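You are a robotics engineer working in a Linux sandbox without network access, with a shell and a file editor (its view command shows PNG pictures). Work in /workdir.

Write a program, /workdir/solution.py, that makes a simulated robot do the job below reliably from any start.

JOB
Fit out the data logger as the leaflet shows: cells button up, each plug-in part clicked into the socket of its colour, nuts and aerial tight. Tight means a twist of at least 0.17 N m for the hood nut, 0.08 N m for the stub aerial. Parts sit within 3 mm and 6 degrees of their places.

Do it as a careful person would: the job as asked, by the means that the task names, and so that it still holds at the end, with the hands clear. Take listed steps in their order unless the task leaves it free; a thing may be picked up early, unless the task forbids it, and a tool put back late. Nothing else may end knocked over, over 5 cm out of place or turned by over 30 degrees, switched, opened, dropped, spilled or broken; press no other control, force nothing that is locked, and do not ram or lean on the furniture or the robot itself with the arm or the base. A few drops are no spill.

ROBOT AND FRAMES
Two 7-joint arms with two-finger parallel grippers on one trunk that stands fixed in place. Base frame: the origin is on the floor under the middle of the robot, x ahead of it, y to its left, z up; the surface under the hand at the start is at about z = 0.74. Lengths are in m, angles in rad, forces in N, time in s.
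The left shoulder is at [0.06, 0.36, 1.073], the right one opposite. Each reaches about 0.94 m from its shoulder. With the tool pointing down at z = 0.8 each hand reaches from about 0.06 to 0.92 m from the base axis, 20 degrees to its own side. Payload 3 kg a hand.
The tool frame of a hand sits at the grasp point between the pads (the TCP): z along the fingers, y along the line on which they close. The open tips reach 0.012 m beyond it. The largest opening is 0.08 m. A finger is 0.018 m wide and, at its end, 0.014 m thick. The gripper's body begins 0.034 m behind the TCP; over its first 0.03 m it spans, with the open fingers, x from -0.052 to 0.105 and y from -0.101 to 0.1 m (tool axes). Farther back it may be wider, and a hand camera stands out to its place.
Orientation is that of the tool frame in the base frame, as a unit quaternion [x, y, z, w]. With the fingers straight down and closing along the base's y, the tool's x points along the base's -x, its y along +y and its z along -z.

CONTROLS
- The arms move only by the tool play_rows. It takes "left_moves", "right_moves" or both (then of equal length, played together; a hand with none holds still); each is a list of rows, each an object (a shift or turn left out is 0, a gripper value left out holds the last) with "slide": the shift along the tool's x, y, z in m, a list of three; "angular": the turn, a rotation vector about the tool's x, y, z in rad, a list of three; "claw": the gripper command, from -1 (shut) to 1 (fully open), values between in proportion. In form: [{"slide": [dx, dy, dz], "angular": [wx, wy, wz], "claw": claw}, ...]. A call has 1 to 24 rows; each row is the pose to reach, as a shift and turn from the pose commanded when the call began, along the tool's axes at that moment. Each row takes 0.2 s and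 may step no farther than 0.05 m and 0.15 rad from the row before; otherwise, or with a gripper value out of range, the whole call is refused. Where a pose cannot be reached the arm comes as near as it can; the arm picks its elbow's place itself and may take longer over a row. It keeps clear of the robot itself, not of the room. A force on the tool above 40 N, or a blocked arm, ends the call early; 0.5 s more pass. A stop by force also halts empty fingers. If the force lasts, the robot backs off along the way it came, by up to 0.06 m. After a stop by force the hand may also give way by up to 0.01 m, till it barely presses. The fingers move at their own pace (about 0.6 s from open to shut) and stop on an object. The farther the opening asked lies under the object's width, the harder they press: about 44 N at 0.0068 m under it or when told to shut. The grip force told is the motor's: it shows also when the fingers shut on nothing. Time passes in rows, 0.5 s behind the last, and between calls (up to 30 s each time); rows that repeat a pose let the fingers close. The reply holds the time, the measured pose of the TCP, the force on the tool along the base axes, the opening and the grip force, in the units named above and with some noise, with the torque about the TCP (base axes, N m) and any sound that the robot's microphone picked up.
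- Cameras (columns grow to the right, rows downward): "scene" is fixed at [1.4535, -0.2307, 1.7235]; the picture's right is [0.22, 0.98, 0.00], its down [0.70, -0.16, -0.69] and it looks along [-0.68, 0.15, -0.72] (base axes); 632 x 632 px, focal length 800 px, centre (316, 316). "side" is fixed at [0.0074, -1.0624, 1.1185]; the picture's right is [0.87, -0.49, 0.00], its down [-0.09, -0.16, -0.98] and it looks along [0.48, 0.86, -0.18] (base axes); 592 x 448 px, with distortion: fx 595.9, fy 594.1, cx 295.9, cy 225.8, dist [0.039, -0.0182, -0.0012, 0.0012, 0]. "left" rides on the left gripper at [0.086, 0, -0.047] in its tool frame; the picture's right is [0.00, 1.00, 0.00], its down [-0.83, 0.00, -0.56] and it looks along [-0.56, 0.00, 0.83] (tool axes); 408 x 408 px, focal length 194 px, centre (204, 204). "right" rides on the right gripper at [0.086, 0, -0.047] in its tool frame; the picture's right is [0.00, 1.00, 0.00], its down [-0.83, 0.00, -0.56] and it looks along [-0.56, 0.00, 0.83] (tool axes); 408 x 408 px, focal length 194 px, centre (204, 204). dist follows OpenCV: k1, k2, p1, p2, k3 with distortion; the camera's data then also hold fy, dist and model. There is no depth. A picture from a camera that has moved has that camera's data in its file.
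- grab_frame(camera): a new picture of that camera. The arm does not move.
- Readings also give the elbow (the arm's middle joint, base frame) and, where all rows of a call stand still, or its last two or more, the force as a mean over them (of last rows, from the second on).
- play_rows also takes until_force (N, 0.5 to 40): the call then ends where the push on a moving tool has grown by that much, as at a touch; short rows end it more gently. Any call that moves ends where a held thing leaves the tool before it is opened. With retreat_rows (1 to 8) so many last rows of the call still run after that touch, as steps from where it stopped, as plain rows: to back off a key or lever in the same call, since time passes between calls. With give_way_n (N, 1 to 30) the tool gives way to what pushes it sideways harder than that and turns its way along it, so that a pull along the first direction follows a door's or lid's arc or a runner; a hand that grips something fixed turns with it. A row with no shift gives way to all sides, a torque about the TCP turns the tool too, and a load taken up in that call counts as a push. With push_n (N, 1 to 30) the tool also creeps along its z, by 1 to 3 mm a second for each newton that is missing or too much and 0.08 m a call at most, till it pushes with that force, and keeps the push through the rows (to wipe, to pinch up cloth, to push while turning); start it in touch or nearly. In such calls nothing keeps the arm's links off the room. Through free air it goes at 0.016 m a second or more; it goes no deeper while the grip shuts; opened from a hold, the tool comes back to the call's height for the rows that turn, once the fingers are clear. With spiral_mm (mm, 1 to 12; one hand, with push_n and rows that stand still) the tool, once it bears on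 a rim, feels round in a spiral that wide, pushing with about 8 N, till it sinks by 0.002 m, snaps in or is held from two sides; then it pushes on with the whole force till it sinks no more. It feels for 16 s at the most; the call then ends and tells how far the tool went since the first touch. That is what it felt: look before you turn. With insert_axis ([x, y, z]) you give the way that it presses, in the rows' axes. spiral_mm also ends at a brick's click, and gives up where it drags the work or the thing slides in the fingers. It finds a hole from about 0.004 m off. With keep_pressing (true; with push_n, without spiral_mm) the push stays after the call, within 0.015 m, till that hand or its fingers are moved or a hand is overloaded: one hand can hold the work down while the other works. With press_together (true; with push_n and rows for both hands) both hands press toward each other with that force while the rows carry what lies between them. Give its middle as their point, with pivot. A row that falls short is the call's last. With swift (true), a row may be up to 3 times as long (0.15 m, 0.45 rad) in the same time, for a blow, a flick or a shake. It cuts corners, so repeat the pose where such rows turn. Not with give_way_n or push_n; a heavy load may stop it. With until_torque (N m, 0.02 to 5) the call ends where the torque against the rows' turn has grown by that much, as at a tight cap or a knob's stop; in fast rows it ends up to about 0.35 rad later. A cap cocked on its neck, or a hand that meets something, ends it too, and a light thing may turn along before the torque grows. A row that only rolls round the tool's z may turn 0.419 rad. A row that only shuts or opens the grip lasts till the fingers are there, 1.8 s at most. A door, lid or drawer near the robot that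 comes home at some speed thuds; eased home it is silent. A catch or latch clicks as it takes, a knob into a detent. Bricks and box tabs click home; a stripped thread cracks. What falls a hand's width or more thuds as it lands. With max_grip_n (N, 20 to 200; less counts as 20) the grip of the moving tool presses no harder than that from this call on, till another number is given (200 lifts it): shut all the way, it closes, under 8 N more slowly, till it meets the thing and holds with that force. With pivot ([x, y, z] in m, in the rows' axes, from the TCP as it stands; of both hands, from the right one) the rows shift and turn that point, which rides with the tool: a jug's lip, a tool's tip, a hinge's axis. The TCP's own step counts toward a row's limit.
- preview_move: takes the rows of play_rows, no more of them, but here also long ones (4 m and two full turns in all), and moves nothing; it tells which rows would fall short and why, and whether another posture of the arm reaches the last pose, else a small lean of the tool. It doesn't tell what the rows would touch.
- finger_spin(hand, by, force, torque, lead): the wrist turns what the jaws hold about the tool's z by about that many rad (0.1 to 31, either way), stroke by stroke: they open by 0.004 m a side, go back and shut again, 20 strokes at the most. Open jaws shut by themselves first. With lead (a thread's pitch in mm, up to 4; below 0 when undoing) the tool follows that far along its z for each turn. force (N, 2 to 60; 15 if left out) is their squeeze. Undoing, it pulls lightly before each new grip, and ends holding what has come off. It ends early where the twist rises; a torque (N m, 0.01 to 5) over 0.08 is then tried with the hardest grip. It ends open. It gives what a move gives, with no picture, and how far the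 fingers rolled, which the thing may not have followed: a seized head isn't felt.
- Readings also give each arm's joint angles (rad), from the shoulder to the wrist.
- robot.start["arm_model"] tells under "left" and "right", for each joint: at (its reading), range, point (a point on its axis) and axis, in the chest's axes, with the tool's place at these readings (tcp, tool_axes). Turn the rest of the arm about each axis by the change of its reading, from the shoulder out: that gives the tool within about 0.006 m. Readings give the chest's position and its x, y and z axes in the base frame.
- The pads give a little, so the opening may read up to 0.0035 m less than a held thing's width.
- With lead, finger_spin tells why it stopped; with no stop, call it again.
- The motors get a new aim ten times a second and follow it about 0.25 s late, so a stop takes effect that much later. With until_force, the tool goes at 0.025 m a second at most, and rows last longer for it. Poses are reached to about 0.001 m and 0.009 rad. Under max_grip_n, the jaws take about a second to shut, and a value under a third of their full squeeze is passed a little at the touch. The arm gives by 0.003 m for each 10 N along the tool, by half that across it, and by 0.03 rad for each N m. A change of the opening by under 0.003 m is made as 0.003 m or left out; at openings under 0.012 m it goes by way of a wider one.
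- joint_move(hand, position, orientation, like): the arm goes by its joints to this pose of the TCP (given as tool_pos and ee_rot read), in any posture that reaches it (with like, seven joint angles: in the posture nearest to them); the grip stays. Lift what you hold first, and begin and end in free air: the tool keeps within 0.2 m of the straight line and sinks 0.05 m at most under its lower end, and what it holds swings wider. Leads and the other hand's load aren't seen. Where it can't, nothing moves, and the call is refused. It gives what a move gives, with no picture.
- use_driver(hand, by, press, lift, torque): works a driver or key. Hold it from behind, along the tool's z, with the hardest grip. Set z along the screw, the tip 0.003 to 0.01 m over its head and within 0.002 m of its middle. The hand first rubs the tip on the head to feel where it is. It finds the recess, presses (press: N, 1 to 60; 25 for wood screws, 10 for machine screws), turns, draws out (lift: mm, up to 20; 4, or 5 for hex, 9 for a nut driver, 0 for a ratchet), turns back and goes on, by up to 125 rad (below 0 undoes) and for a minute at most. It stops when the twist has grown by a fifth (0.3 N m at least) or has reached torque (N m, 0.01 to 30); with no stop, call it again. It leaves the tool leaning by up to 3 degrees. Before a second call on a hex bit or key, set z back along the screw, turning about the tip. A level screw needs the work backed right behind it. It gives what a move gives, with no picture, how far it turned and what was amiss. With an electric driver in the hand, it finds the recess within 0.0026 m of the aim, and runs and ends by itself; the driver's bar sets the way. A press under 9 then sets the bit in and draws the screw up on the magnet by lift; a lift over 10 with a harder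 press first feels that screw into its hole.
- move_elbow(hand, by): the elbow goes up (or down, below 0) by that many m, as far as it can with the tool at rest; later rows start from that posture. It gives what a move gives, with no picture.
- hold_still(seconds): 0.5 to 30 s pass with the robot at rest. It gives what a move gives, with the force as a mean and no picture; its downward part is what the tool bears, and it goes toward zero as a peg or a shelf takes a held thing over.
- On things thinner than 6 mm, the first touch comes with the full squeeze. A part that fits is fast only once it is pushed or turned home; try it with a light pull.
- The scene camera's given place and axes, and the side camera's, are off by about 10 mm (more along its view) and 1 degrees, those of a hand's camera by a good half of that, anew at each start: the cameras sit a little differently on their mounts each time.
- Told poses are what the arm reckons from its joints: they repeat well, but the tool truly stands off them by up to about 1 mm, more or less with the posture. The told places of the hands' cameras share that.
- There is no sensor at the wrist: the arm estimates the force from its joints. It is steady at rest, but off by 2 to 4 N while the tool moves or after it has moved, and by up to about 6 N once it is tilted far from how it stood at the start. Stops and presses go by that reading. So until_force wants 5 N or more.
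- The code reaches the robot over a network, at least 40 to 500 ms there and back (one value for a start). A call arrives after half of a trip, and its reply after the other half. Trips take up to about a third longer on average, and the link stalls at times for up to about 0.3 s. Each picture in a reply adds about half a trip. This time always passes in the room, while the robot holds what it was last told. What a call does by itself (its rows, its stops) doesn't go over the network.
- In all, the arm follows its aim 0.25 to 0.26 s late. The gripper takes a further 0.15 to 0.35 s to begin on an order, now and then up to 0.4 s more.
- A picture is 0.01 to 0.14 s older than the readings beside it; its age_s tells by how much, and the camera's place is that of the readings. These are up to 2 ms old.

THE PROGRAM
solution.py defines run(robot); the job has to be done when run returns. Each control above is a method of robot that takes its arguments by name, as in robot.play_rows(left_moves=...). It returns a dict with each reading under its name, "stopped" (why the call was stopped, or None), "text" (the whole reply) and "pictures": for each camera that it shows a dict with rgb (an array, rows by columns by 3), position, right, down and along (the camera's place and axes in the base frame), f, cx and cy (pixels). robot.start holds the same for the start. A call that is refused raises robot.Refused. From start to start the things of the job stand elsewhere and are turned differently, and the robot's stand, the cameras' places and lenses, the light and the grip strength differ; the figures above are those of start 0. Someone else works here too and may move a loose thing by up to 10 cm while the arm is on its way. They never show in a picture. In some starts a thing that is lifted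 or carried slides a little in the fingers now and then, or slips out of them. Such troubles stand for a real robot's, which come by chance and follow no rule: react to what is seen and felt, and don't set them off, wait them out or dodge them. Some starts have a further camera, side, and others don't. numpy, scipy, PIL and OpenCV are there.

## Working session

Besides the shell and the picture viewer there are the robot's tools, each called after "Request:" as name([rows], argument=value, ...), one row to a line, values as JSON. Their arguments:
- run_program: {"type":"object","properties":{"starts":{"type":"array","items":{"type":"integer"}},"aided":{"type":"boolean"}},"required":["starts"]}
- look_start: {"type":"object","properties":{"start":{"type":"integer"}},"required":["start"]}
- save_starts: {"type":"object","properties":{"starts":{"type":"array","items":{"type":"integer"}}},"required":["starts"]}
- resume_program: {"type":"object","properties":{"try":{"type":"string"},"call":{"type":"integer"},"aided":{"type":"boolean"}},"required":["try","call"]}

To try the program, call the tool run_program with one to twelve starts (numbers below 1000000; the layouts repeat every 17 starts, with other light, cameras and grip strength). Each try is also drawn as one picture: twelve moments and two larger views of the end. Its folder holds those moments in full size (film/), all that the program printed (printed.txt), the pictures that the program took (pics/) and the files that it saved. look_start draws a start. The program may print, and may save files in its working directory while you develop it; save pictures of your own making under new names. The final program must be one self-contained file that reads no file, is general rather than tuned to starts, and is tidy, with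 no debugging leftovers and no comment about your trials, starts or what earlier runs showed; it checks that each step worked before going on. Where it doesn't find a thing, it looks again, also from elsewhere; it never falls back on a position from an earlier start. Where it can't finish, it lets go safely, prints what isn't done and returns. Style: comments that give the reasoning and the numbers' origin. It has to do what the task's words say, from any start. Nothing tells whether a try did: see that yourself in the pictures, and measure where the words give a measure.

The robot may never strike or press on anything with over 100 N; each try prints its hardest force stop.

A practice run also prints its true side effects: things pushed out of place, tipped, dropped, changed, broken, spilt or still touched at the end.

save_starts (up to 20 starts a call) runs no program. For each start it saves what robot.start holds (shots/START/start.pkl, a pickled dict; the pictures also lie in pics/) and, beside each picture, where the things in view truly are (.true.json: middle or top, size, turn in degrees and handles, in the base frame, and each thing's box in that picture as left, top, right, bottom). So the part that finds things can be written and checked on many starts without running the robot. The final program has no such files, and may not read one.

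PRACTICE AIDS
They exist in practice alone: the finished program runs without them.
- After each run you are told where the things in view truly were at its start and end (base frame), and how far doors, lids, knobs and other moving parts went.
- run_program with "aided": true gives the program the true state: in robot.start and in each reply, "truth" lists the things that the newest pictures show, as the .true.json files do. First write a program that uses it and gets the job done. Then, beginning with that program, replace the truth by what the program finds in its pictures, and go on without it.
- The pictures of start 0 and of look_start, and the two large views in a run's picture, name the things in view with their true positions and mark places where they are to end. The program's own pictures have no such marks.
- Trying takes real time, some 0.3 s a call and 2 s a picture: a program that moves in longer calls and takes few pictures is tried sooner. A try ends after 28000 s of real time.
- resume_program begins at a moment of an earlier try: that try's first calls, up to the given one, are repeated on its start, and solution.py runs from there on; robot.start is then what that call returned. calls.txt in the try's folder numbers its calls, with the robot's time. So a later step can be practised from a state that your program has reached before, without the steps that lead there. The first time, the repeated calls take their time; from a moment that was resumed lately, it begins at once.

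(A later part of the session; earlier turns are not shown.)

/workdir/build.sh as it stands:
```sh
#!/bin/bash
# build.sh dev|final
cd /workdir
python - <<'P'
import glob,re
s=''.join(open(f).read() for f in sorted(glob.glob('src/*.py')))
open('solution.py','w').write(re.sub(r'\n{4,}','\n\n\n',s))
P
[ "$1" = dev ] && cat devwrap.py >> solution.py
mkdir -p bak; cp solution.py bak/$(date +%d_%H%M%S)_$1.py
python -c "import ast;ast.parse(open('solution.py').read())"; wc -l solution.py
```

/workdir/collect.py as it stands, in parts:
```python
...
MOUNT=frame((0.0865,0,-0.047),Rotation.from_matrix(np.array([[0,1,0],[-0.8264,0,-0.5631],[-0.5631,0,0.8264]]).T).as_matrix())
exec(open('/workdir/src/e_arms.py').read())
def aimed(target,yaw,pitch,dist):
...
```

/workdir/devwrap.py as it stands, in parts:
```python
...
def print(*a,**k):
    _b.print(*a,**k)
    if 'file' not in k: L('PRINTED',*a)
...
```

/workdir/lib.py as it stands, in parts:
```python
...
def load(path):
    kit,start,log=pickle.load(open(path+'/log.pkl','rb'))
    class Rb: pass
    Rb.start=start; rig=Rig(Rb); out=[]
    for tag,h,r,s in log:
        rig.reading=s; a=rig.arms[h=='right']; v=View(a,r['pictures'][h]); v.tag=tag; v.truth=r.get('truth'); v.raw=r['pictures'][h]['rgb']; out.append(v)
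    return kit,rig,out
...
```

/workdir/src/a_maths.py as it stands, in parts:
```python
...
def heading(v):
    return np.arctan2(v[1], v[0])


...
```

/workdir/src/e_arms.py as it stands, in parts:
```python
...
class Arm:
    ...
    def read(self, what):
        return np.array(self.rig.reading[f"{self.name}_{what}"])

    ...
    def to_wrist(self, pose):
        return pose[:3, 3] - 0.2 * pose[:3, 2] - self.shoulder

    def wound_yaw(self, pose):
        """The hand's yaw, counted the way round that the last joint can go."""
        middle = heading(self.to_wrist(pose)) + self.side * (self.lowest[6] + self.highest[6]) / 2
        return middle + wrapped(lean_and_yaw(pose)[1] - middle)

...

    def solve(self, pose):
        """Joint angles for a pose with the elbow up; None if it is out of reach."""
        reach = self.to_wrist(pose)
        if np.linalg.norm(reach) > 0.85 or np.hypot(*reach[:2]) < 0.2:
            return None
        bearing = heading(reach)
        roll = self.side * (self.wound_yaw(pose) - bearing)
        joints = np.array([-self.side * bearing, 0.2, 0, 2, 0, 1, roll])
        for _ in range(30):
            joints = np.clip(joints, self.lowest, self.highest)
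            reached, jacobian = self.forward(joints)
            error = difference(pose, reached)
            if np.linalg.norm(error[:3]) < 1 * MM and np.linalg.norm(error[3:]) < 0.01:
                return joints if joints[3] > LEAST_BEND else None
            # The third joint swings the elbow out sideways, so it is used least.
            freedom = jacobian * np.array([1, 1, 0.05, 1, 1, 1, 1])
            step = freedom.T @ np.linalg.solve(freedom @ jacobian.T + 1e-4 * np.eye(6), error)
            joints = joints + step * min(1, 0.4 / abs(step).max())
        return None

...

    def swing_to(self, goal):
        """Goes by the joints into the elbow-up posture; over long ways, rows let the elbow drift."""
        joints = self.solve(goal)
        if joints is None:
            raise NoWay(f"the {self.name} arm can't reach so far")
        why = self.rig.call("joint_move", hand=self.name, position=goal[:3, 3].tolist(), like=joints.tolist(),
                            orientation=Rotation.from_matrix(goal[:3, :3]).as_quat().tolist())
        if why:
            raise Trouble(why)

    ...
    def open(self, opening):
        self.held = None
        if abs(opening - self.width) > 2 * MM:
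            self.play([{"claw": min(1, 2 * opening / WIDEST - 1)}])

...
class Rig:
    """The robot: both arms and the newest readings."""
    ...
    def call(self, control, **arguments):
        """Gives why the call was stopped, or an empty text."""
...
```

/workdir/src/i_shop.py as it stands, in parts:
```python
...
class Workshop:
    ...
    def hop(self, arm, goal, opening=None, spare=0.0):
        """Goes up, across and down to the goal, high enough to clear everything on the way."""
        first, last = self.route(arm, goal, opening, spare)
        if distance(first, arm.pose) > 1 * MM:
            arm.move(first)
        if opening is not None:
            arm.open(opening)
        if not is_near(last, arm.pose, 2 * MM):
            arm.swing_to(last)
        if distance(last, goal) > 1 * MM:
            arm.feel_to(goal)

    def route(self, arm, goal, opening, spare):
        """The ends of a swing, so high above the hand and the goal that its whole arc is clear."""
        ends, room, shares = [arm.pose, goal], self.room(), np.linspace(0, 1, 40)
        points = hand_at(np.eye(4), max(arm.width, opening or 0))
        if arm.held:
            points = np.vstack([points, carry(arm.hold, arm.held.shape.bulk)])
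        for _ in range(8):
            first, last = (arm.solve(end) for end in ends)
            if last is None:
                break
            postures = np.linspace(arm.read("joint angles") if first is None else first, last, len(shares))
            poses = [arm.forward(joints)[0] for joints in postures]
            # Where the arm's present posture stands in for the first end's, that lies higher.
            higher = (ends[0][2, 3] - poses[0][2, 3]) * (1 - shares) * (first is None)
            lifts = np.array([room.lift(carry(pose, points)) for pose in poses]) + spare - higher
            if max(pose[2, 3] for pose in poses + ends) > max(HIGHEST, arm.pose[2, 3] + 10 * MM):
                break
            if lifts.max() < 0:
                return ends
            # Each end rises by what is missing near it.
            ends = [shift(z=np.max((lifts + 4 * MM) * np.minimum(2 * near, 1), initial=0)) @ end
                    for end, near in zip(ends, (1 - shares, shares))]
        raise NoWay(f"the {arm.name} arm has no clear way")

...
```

View /workdir/v/a.png

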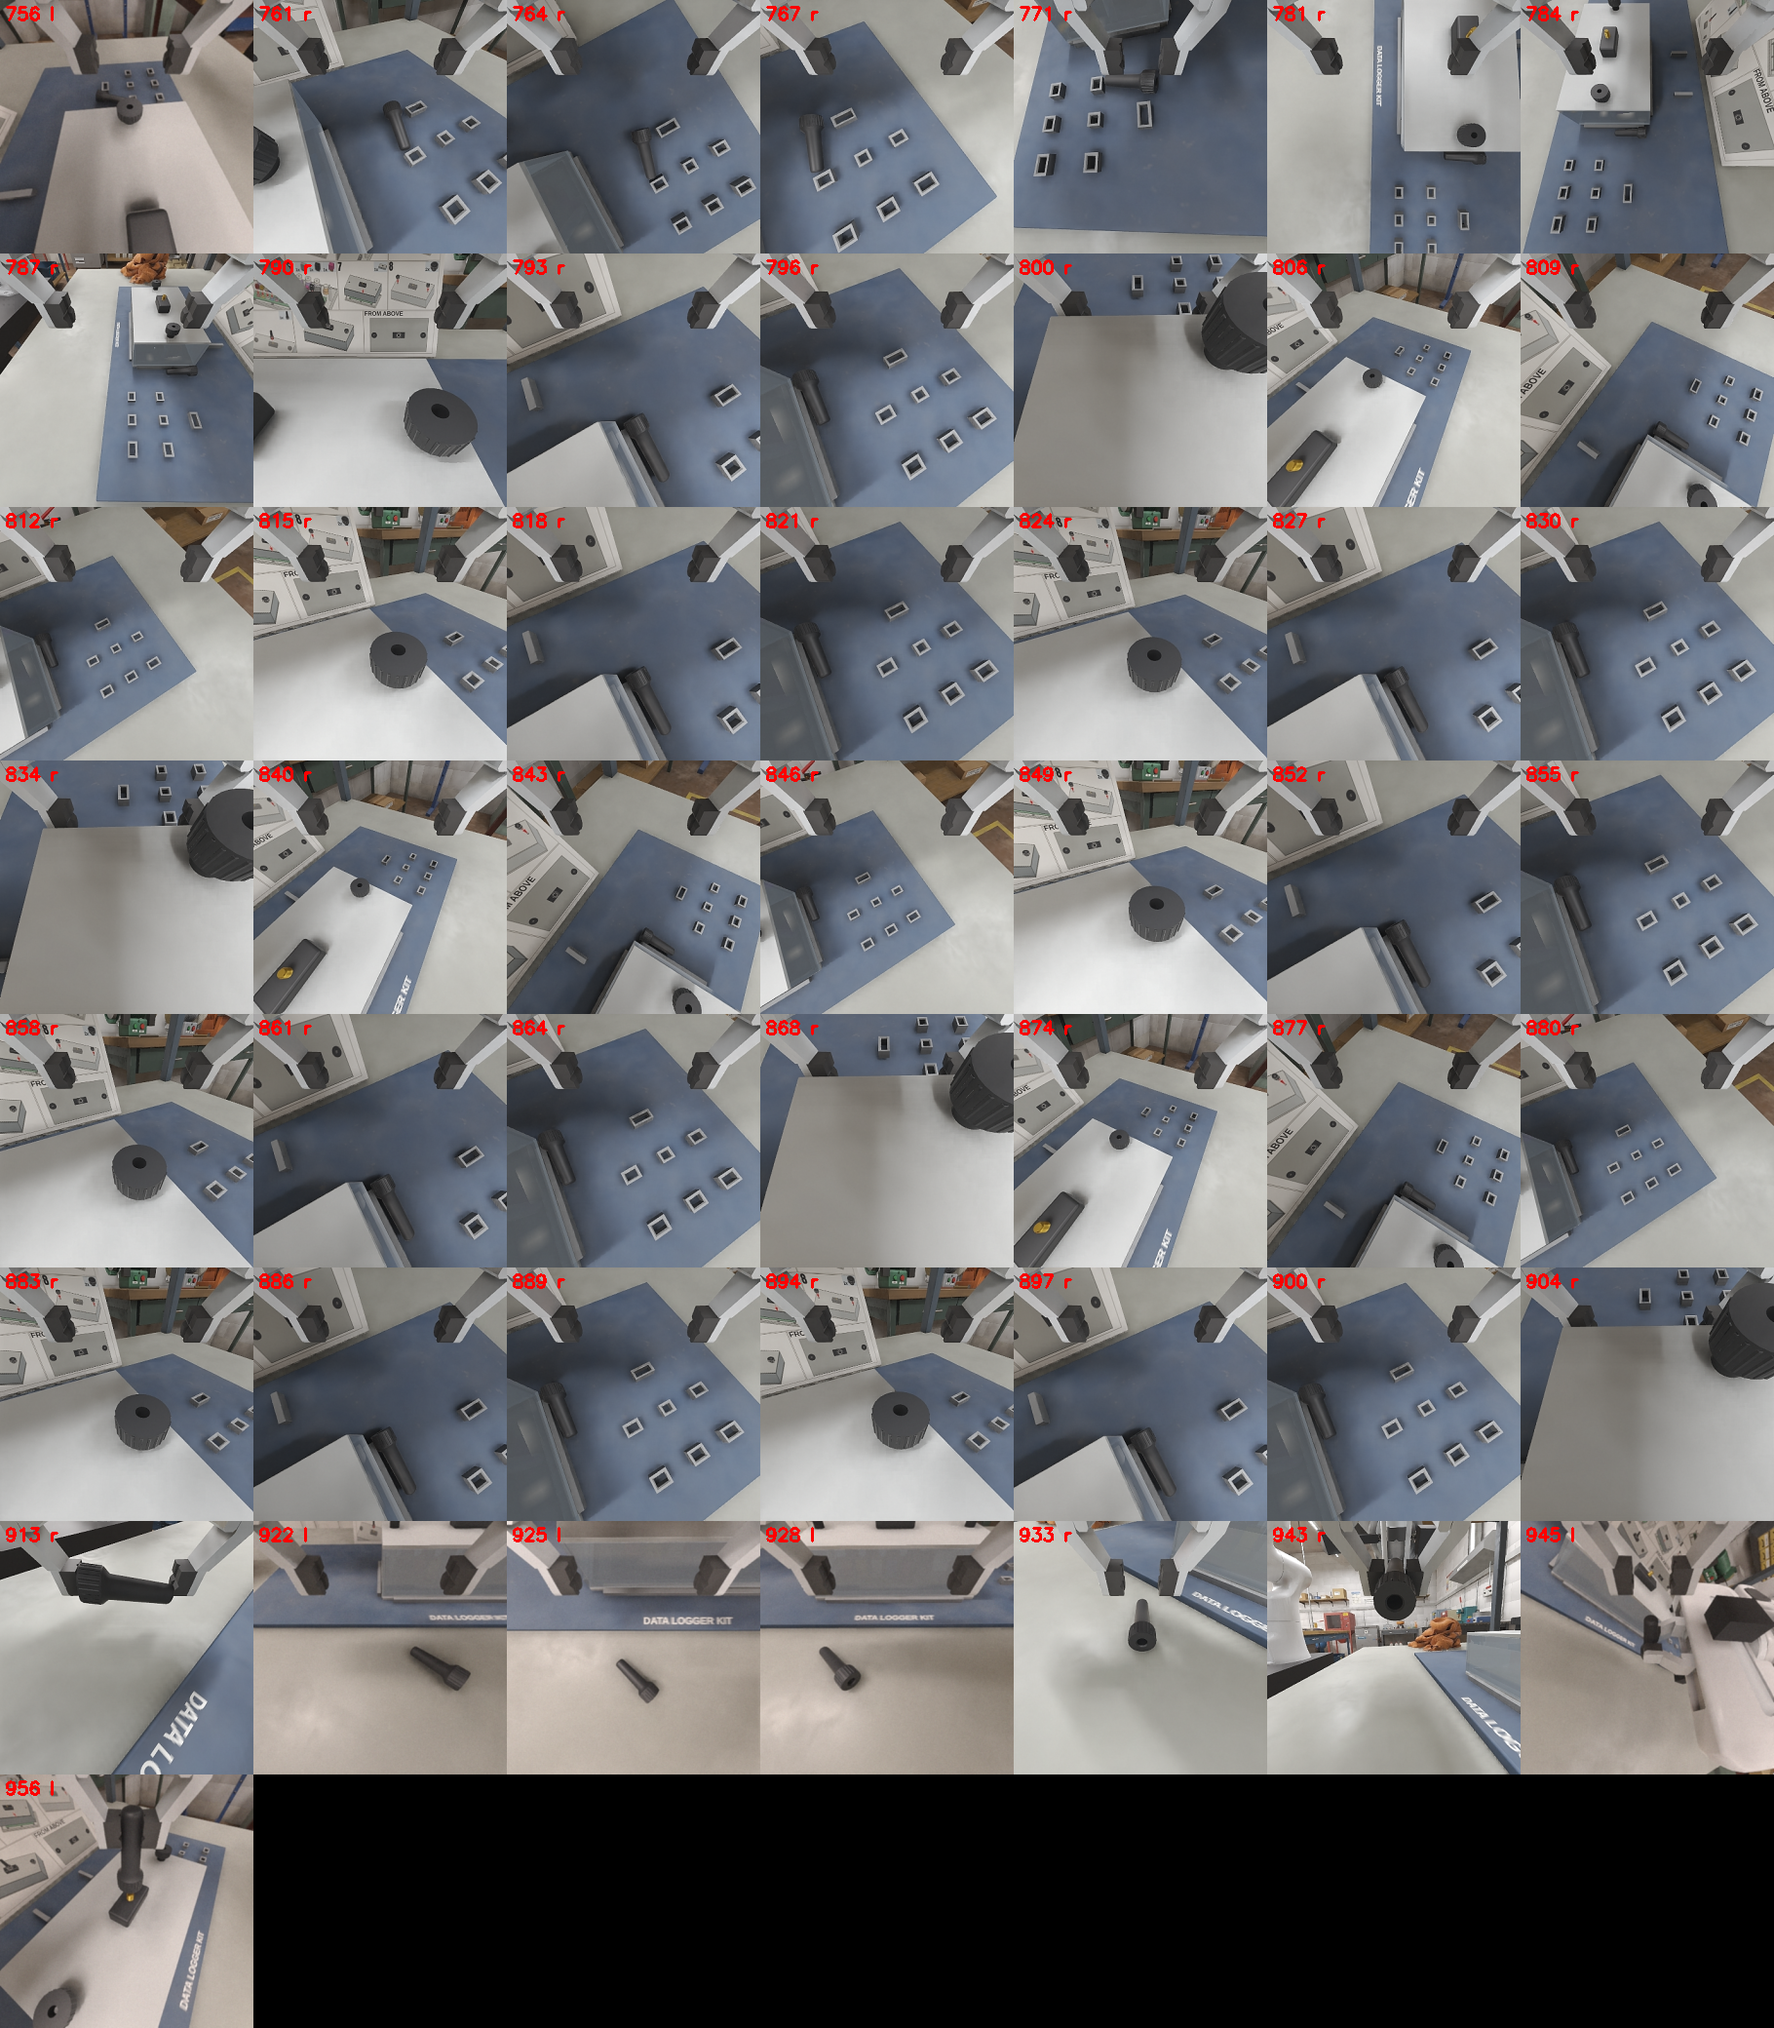

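```bash
cd /workdir && python - <<'E'
import re
p='src/e_arms.py'; s=open(p).read()
old='''    def solve(self, pose):
        """Joint angles for a pose with the elbow up; None if it is out of reach."""
        reach = self.to_wrist(pose)
        if np.linalg.norm(reach) > 0.85 or np.hypot(*reach[:2]) < 0.2:
            return None
        bearing = heading(reach)
        roll = self.side * (self.wound_yaw(pose) - bearing)
        joints = np.array([-self.side * bearing, 0.2, 0, 2, 0, 1, roll])
'''
new='''    def solve(self, pose, joints=None):
        """Joint angles for a pose, near the given ones or else with the elbow up; None if out of reach."""
        reach = self.to_wrist(pose)
        if np.linalg.norm(reach) > 0.85 or np.hypot(*reach[:2]) < 0.2:
            return None
        if joints is None:
            bearing = heading(reach)
            roll = self.side * (self.wound_yaw(pose) - bearing)
            joints = np.array([-self.side * bearing, 0.2, 0, 2, 0, 1, roll])
'''
assert old in s; s=s.replace(old,new)
old='''    def swing_to(self, goal):
'''
new='''    def raise_elbow(self):
        """Near the other hand the arm swings its elbow aside, and a swing from there would dive."""
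        # The third joint is near 0 with the elbow up; the upper arm is 0.3 m long.
        if abs(self.read("joint angles")[2]) > 0.6:
            with suppress(NoWay):
                self.rig.call("move_elbow", hand=self.name, by=0.3)

    def swing_to(self, goal):
'''
assert s.count(old)==1; s=s.replace(old,new); open(p,'w').write(s)
p='src/i_shop.py'; s=open(p).read()
old='''        first, last = self.route(arm, goal, opening, spare)
'''
new='''        arm.raise_elbow()
        first, last = self.route(arm, goal, opening, spare)
'''
assert s.count(old)==1; s=s.replace(old,new)
old='''        for _ in range(8):
            first, last = (arm.solve(end) for end in ends)
            if last is None:
                break
            postures = np.linspace(arm.read("joint angles") if first is None else first, last, len(shares))
'''
new='''        present = arm.read("joint angles")
        for _ in range(8):
            first, last = arm.solve(ends[0], present), arm.solve(ends[1])
            if last is None:
                break
            postures = np.linspace(present if first is None else first, last, len(shares))
'''
assert s.count(old)==1; s=s.replace(old,new); open(p,'w').write(s)
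E
grep -n "\.solve(" src/*.py
cat > t58.py <<'E'
# seeded solve against the recorded lifts before swings; third joint after swings
from lib import *
import glob
q3=[];out=[]
for path in sorted(glob.glob('runs/0[23]*/rec.pkl')):
    f=open(path,'rb'); s=pickle.load(f)
    if 'arm_model' not in s or 'left' not in s['pictures']: continue
    class R2: start=s
    rg=Rig(R2); hist=[('',s)]
    while True:
        try: n,x=pickle.load(f)
        except Exception: break
        if isinstance(x,str) or n=='grab_frame': continue
        hist.append((n,x))
        if n!='joint_move' or len(hist)<3: continue
        for arm in rg.arms:
            Q=lambda r:np.array(r[arm.name+'_joint angles'])
            if abs(Q(x)-Q(hist[-2][1])).max()<0.03: continue
            q3.append(abs(Q(x)[2]))
            rg.reading=hist[-3][1]; low=arm.pose; rg.reading=hist[-2][1]; high=arm.pose
            if high[2,3]-low[2,3]>0.005 and np.linalg.norm((high-low)[:2,3])<0.004:
                a=arm.solve(high,Q(hist[-3][1])); b=arm.solve(high); t=Q(hist[-2][1])
                out.append((np.nan if a is None else abs(a-t).max(),np.nan if b is None else abs(b-t).max()))
q3=np.array(q3); print('q3 after swings',len(q3),np.percentile(q3,[50,90,99,99.9,100]),(q3>0.6).sum())
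o=np.array(out); print(len(o),'unsolved',np.isnan(o).sum(0)); print(np.nanpercentile(o,[50,90,99,100],axis=0).T)
E
python t58.py; python chk.py; cat drops.json
```

```text
src/d_vision.py:134:        step = np.linalg.solve(rows.T @ (rows * trust[:, None]) + prior,
src/e_arms.py:119:            step = freedom.T @ np.linalg.solve(freedom @ jacobian.T + 1e-4 * np.eye(6), error)
src/e_arms.py:191:        joints = self.solve(goal)
src/h_plans.py:55:    joints = arm.solve(pose) if across < 0.27 and pose[2, 3] < HIGHEST - 20 * MM else None
src/i_shop.py:107:            first, last = arm.solve(ends[0], present), arm.solve(ends[1])
q3 after swings 4136 [0.01 0.05 0.11 0.18 0.4 ] 0
495 unsolved [0 0]
[[0.   0.01 0.05 0.11]
 [0.02 0.05 0.13 0.92]]
undefined set()
attrs? set()
once []
long 0
{}
```

```bash
cd /workdir && echo 5 > stop.txt && ./build.sh dev
```

```text
2512 solution.py
```

Request:
run_program(starts=[180,112,129,146], aided=true)

```text
start 180: the program ran to its end; ended at 426 s after 266 calls; force stops 0; side effects: none; picture: runs/043_start180/film.png
truly, at the start (base frame, m): lithium cell middle [0.801, -0.049, 0.775], turned -1.0 degrees; lithium cell middle [0.736, -0.069, 0.775], turned -79.0 degrees; lithium cell middle [0.874, -0.165, 0.765], turned -134.0 degrees; lithium cell middle [0.844, -0.312, 0.753], turned -8.0 degrees; desiccant canister middle [0.773, -0.245, 0.768], turned 86.0 degrees; circuit board middle [0.807, 0.09, 0.768], turned -90.0 degrees; logger hood middle [0.685, 0.322, 0.797], turned 175.0 degrees; terminal plug middle [0.518, -0.279, 0.746], turned 45.0 degrees; terminal plug middle [0.54, -0.165, 0.756], turned -91.0 degrees; terminal plug middle [0.64, -0.12, 0.763], turned -90.0 degrees;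 terminal plug middle [0.615, -0.117, 0.756], turned -81.0 degrees; blade fuse middle [0.558, -0.088, 0.756], turned 0.0 degrees; memory module middle [0.611, -0.282, 0.746], turned -72.0 degrees; radio module middle [0.68, -0.119, 0.756], turned -36.0 degrees; hood nut middle [0.714, -0.265, 0.76], turned 167.0 degrees; hood nut middle [0.732, -0.181, 0.76], turned 30.0 degrees
truly, at the end (base frame, m): lithium cell middle [0.695, 0.129, 0.784], turned 36.0 degrees; lithium cell middle [0.695, 0.17, 0.784], turned -43.0 degrees; lithium cell middle [0.696, 0.089, 0.784], turned -65.0 degrees; lithium cell middle [0.696, 0.05, 0.784], turned -135.0 degrees; desiccant canister middle [0.695, 0.01, 0.776], turned 127.0 degrees; circuit board middle [0.807, 0.09, 0.768], turned -90.0 degrees; logger hood middle [0.685, 0.322, 0.797], turned 175.0 degrees; terminal plug middle [0.518, -0.279, 0.746], turned 45.0 degrees; terminal plug middle [0.54, -0.165, 0.756], turned -91.0 degrees; terminal plug middle [0.64, -0.12, 0.763], turned -90.0 degrees; terminal plug middle [0.615, -0.117, 0.756], turned -81.0 degrees; blade fuse middle [0.558, -0.088, 0.756], turned 0.0 degrees; memory module middle [0.611, -0.282, 0.746], turned -72.0 degrees; radio module middle [0.68, -0.119, 0.756], turned -35.0 degrees; hood nut middle [0.714, -0.265, 0.76], turned 167.0 degrees; hood nut middle [0.732, -0.181, 0.76], turned 30.0 degrees
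CRASH lution.py", line 2448, in _snap
    if os.path.exists('/workdir/stop.txt') and len(j.fitted)>=int(open('/workdir/stop.txt').read()): raise KeyboardInterrupt
                                                                                                     ^^^^^^^^^^^^^^^^^^^^^^^
KeyboardInterrupt

start 112: the program ran to its end; ended at 412 s after 248 calls; force stops 0; side effects: none; picture: runs/043_start112/film.png
truly, at the start (base frame, m): lithium cell middle [0.801, -0.049, 0.775], turned -1.0 degrees; lithium cell middle [0.736, -0.069, 0.775], turned -79.0 degrees; lithium cell middle [0.874, -0.165, 0.765], turned -134.0 degrees; lithium cell middle [0.844, -0.312, 0.753], turned -8.0 degrees; desiccant canister middle [0.773, -0.245, 0.768], turned 86.0 degrees; circuit board middle [0.807, 0.09, 0.768], turned -90.0 degrees; logger hood middle [0.685, 0.322, 0.797], turned 175.0 degrees; terminal plug middle [0.518, -0.279, 0.746], turned 45.0 degrees; terminal plug middle [0.54, -0.165, 0.756], turned -91.0 degrees; terminal plug middle [0.64, -0.12, 0.763], turned -90.0 degrees; terminal plug middle [0.615, -0.117, 0.756], turned -81.0 degrees; blade fuse middle [0.558, -0.088, 0.756], turned 0.0 degrees; memory module middle [0.611, -0.281, 0.746], turned -72.0 degrees; radio module middle [0.681, -0.119, 0.756], turned -35.0 degrees; hood nut middle [0.714, -0.265, 0.76], turned 167.0 degrees; hood nut middle [0.732, -0.181, 0.76], turned 30.0 degrees
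truly, at the end (base frame, m): lithium cell middle [0.696, 0.13, 0.784], turned 28.0 degrees; lithium cell middle [0.695, 0.171, 0.784], turned -53.0 degrees; lithium cell middle [0.695, 0.089, 0.784], turned -75.0 degrees; lithium cell middle [0.695, 0.051, 0.784], turned -136.0 degrees; desiccant canister middle [0.696, 0.01, 0.776], turned 114.0 degrees; circuit board middle [0.807, 0.09, 0.768], turned -90.0 degrees; logger hood middle [0.685, 0.322, 0.797], turned 175.0 degrees; terminal plug middle [0.518, -0.279, 0.746], turned 45.0 degrees; terminal plug middle [0.54, -0.165, 0.756], turned -91.0 degrees; terminal plug middle [0.64, -0.12, 0.763], turned -90.0 degrees; terminal plug middle [0.615, -0.117, 0.756], turned -81.0 degrees; blade fuse middle [0.558, -0.088, 0.756], turned 0.0 degrees; memory module middle [0.611, -0.281, 0.746], turned -72.0 degrees; radio module middle [0.681, -0.119, 0.756], turned -35.0 degrees; hood nut middle [0.714, -0.265, 0.76], turned 167.0 degrees; hood nut middle [0.732, -0.181, 0.76], turned 30.0 degrees
CRASH lution.py", line 2448, in _snap
    if os.path.exists('/workdir/stop.txt') and len(j.fitted)>=int(open('/workdir/stop.txt').read()): raise KeyboardInterrupt
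                                                                                                     ^^^^^^^^^^^^^^^^^^^^^^^
KeyboardInterrupt

start 129: the program ran to its end; ended at 394 s after 250 calls; force stops 0; side effects: none; picture: runs/043_start129/film.png
truly, at the start (base frame, m): lithium cell middle [0.801, -0.049, 0.775], turned -1.0 degrees; lithium cell middle [0.736, -0.069, 0.775], turned -79.0 degrees; lithium cell middle [0.874, -0.165, 0.765], turned -134.0 degrees; lithium cell middle [0.844, -0.312, 0.753], turned -8.0 degrees; desiccant canister middle [0.773, -0.245, 0.768], turned 86.0 degrees; circuit board middle [0.807, 0.09, 0.768], turned -90.0 degrees; logger hood middle [0.685, 0.322, 0.797], turned 175.0 degrees; terminal plug middle [0.518, -0.279, 0.746], turned 45.0 degrees; terminal plug middle [0.54, -0.165, 0.756], turned -91.0 degrees; terminal plug middle [0.64, -0.12, 0.763], turned -90.0 degrees; terminal plug middle [0.615, -0.117, 0.756], turned -81.0 degrees; blade fuse middle [0.558, -0.088, 0.756], turned 0.0 degrees; memory module middle [0.611, -0.281, 0.746], turned -72.0 degrees; radio module middle [0.681, -0.119, 0.756], turned -35.0 degrees; hood nut middle [0.714, -0.265, 0.76], turned 167.0 degrees; hood nut middle [0.732, -0.181, 0.76], turned 30.0 degrees
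truly, at the end (base frame, m): lithium cell middle [0.696, 0.13, 0.784], turned 41.0 degrees; lithium cell middle [0.696, 0.17, 0.784], turned -46.0 degrees; lithium cell middle [0.695, 0.089, 0.784], turned -75.0 degrees; lithium cell middle [0.696, 0.051, 0.784], turned -136.0 degrees; desiccant canister middle [0.696, 0.01, 0.776], turned 117.0 degrees; circuit board middle [0.807, 0.09, 0.768], turned -90.0 degrees; logger hood middle [0.685, 0.322, 0.797], turned 175.0 degrees; terminal plug middle [0.518, -0.279, 0.746], turned 45.0 degrees; terminal plug middle [0.54, -0.165, 0.756], turned -91.0 degrees; terminal plug middle [0.64, -0.12, 0.763], turned -90.0 degrees; terminal plug middle [0.615, -0.117, 0.756], turned -81.0 degrees; blade fuse middle [0.558, -0.088, 0.756], turned 0.0 degrees; memory module middle [0.611, -0.281, 0.746], turned -72.0 degrees; radio module middle [0.681, -0.119, 0.756], turned -35.0 degrees; hood nut middle [0.714, -0.265, 0.76], turned 167.0 degrees; hood nut middle [0.732, -0.181, 0.76], turned 30.0 degrees
CRASH lution.py", line 2448, in _snap
    if os.path.exists('/workdir/stop.txt') and len(j.fitted)>=int(open('/workdir/stop.txt').read()): raise KeyboardInterrupt
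                                                                                                     ^^^^^^^^^^^^^^^^^^^^^^^
KeyboardInterrupt

start 146: the program ran to its end; ended at 426 s after 260 calls; force stops 0; side effects: none; picture: runs/043_start146/film.png
truly, at the start (base frame, m): lithium cell middle [0.801, -0.049, 0.775], turned -1.0 degrees; lithium cell middle [0.736, -0.069, 0.775], turned -79.0 degrees; lithium cell middle [0.874, -0.165, 0.765], turned -134.0 degrees; lithium cell middle [0.844, -0.312, 0.753], turned -8.0 degrees; desiccant canister middle [0.773, -0.245, 0.768], turned 86.0 degrees; circuit board middle [0.807, 0.09, 0.768], turned -90.0 degrees; logger hood middle [0.685, 0.322, 0.797], turned 175.0 degrees; terminal plug middle [0.518, -0.279, 0.746], turned 45.0 degrees; terminal plug middle [0.54, -0.165, 0.756], turned -91.0 degrees; terminal plug middle [0.64, -0.12, 0.763], turned -90.0 degrees; terminal plug middle [0.615, -0.117, 0.756], turned -81.0 degrees; blade fuse middle [0.558, -0.088, 0.756], turned 0.0 degrees; memory module middle [0.611, -0.281, 0.746], turned -72.0 degrees; radio module middle [0.681, -0.119, 0.756], turned -35.0 degrees; hood nut middle [0.714, -0.265, 0.76], turned 167.0 degrees; hood nut middle [0.732, -0.181, 0.76], turned 30.0 degrees
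truly, at the end (base frame, m): lithium cell middle [0.696, 0.13, 0.784], turned 39.0 degrees; lithium cell middle [0.695, 0.171, 0.784], turned -48.0 degrees; lithium cell middle [0.695, 0.09, 0.784], turned -69.0 degrees; lithium cell middle [0.695, 0.051, 0.784], turned -136.0 degrees; desiccant canister middle [0.696, 0.01, 0.776], turned 113.0 degrees; circuit board middle [0.807, 0.09, 0.768], turned -90.0 degrees; logger hood middle [0.685, 0.322, 0.797], turned 175.0 degrees; terminal plug middle [0.518, -0.279, 0.746], turned 45.0 degrees; terminal plug middle [0.54, -0.165, 0.756], turned -91.0 degrees; terminal plug middle [0.64, -0.12, 0.763], turned -90.0 degrees; terminal plug middle [0.615, -0.117, 0.756], turned -81.0 degrees; blade fuse middle [0.558, -0.088, 0.756], turned 0.0 degrees; memory module middle [0.611, -0.281, 0.746], turned -72.0 degrees; radio module middle [0.681, -0.119, 0.756], turned -35.0 degrees; hood nut middle [0.714, -0.265, 0.76], turned 167.0 degrees; hood nut middle [0.732, -0.181, 0.76], turned 30.0 degrees
CRASH lution.py", line 2448, in _snap
    if os.path.exists('/workdir/stop.txt') and len(j.fitted)>=int(open('/workdir/stop.txt').read()): raise KeyboardInterrupt
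                                                                                                     ^^^^^^^^^^^^^^^^^^^^^^^
KeyboardInterrupt
```

```bash
cd /workdir && python t57.py 43 5; grep -h "TROUBLE\|REFUSED" runs/043_*/log.txt; rm -f stop.txt hook.py resume.pkl; ./build.sh final; cp solution.py bak/final_run044.py; cp -r src bak/src_run044; md5sum solution.py; diff bak/final_run037.py solution.py; grep -n "open(\|truth\|pickle" solution.py | grep -v "\.open(\|def open"
```

```text
elbow 043_start112 203 left before 0.98 after 0.46 tool moved 0.7 None
elbow 043_start129 205 left before 0.95 after 0.27 tool moved 0.5 None
elbow 043_start146 213 left before 0.98 after 0.51 tool moved 0.5 None
elbow 043_start180 221 left before 0.98 after 0.52 tool moved 1.0 None
234 unsolved 0 [(0.1, 6), (0.2, 4), (0.25, 4), (0.3, 3), (0.4, 3), (0.5, 2), (0.7, 0)]
0.52 043_start180 222 left [477.3  49.5 846.7] [-0.51  0.05  0.52  0.02 -0.16 -0.14  0.07]
0.52 043_start146 215 left [478.4  51.  845.5] [-0.51  0.05  0.52  0.02 -0.16 -0.14  0.07]
0.46 043_start112 204 left [477.   50.4 846.3] [-0.45  0.04  0.46  0.02 -0.14 -0.12  0.07]
0.27 043_start129 206 left [479.2  51.5 846.2] [-0.26  0.01  0.27  0.01 -0.07 -0.07  0.03]
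0.12 043_start146 4 left [ 529.5  219.1 1096.4] [-0.12  0.    0.11 -0.    0.02  0.   -0.02]
2373 solution.py
7bff5937326045cc81ef4af5ee828722  solution.py
728,729c728,729
<     def solve(self, pose):
<         """Joint angles for a pose with the elbow up; None if it is out of reach."""
---
>     def solve(self, pose, joints=None):
>         """Joint angles for a pose, near the given ones or else with the elbow up; None if out of reach."""
733,735c733,736
<         bearing = heading(reach)
<         roll = self.side * (self.wound_yaw(pose) - bearing)
<         joints = np.array([-self.side * bearing, 0.2, 0, 2, 0, 1, roll])
---
>         if joints is None:
>             bearing = heading(reach)
>             roll = self.side * (self.wound_yaw(pose) - bearing)
>             joints = np.array([-self.side * bearing, 0.2, 0, 2, 0, 1, roll])
806a808,814
>     def raise_elbow(self):
>         """Near the other hand the arm swings its elbow aside, and a swing from there would dive."""
>         # The third joint is near 0 with the elbow up; the upper arm is 0.3 m long.
>         if abs(self.read("joint angles")[2]) > 0.6:
>             with suppress(NoWay):
>                 self.rig.call("move_elbow", hand=self.name, by=0.3)
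> 
1717a1726
>         arm.raise_elbow()
1733a1743
>         present = arm.read("joint angles")
1735c1745
<             first, last = (arm.solve(end) for end in ends)
---
>             first, last = arm.solve(ends[0], present), arm.solve(ends[1])
1738c1748
<             postures = np.linspace(arm.read("joint angles") if first is None else first, last, len(shares))
---
>             postures = np.linspace(present if first is None else first, last, len(shares))
```

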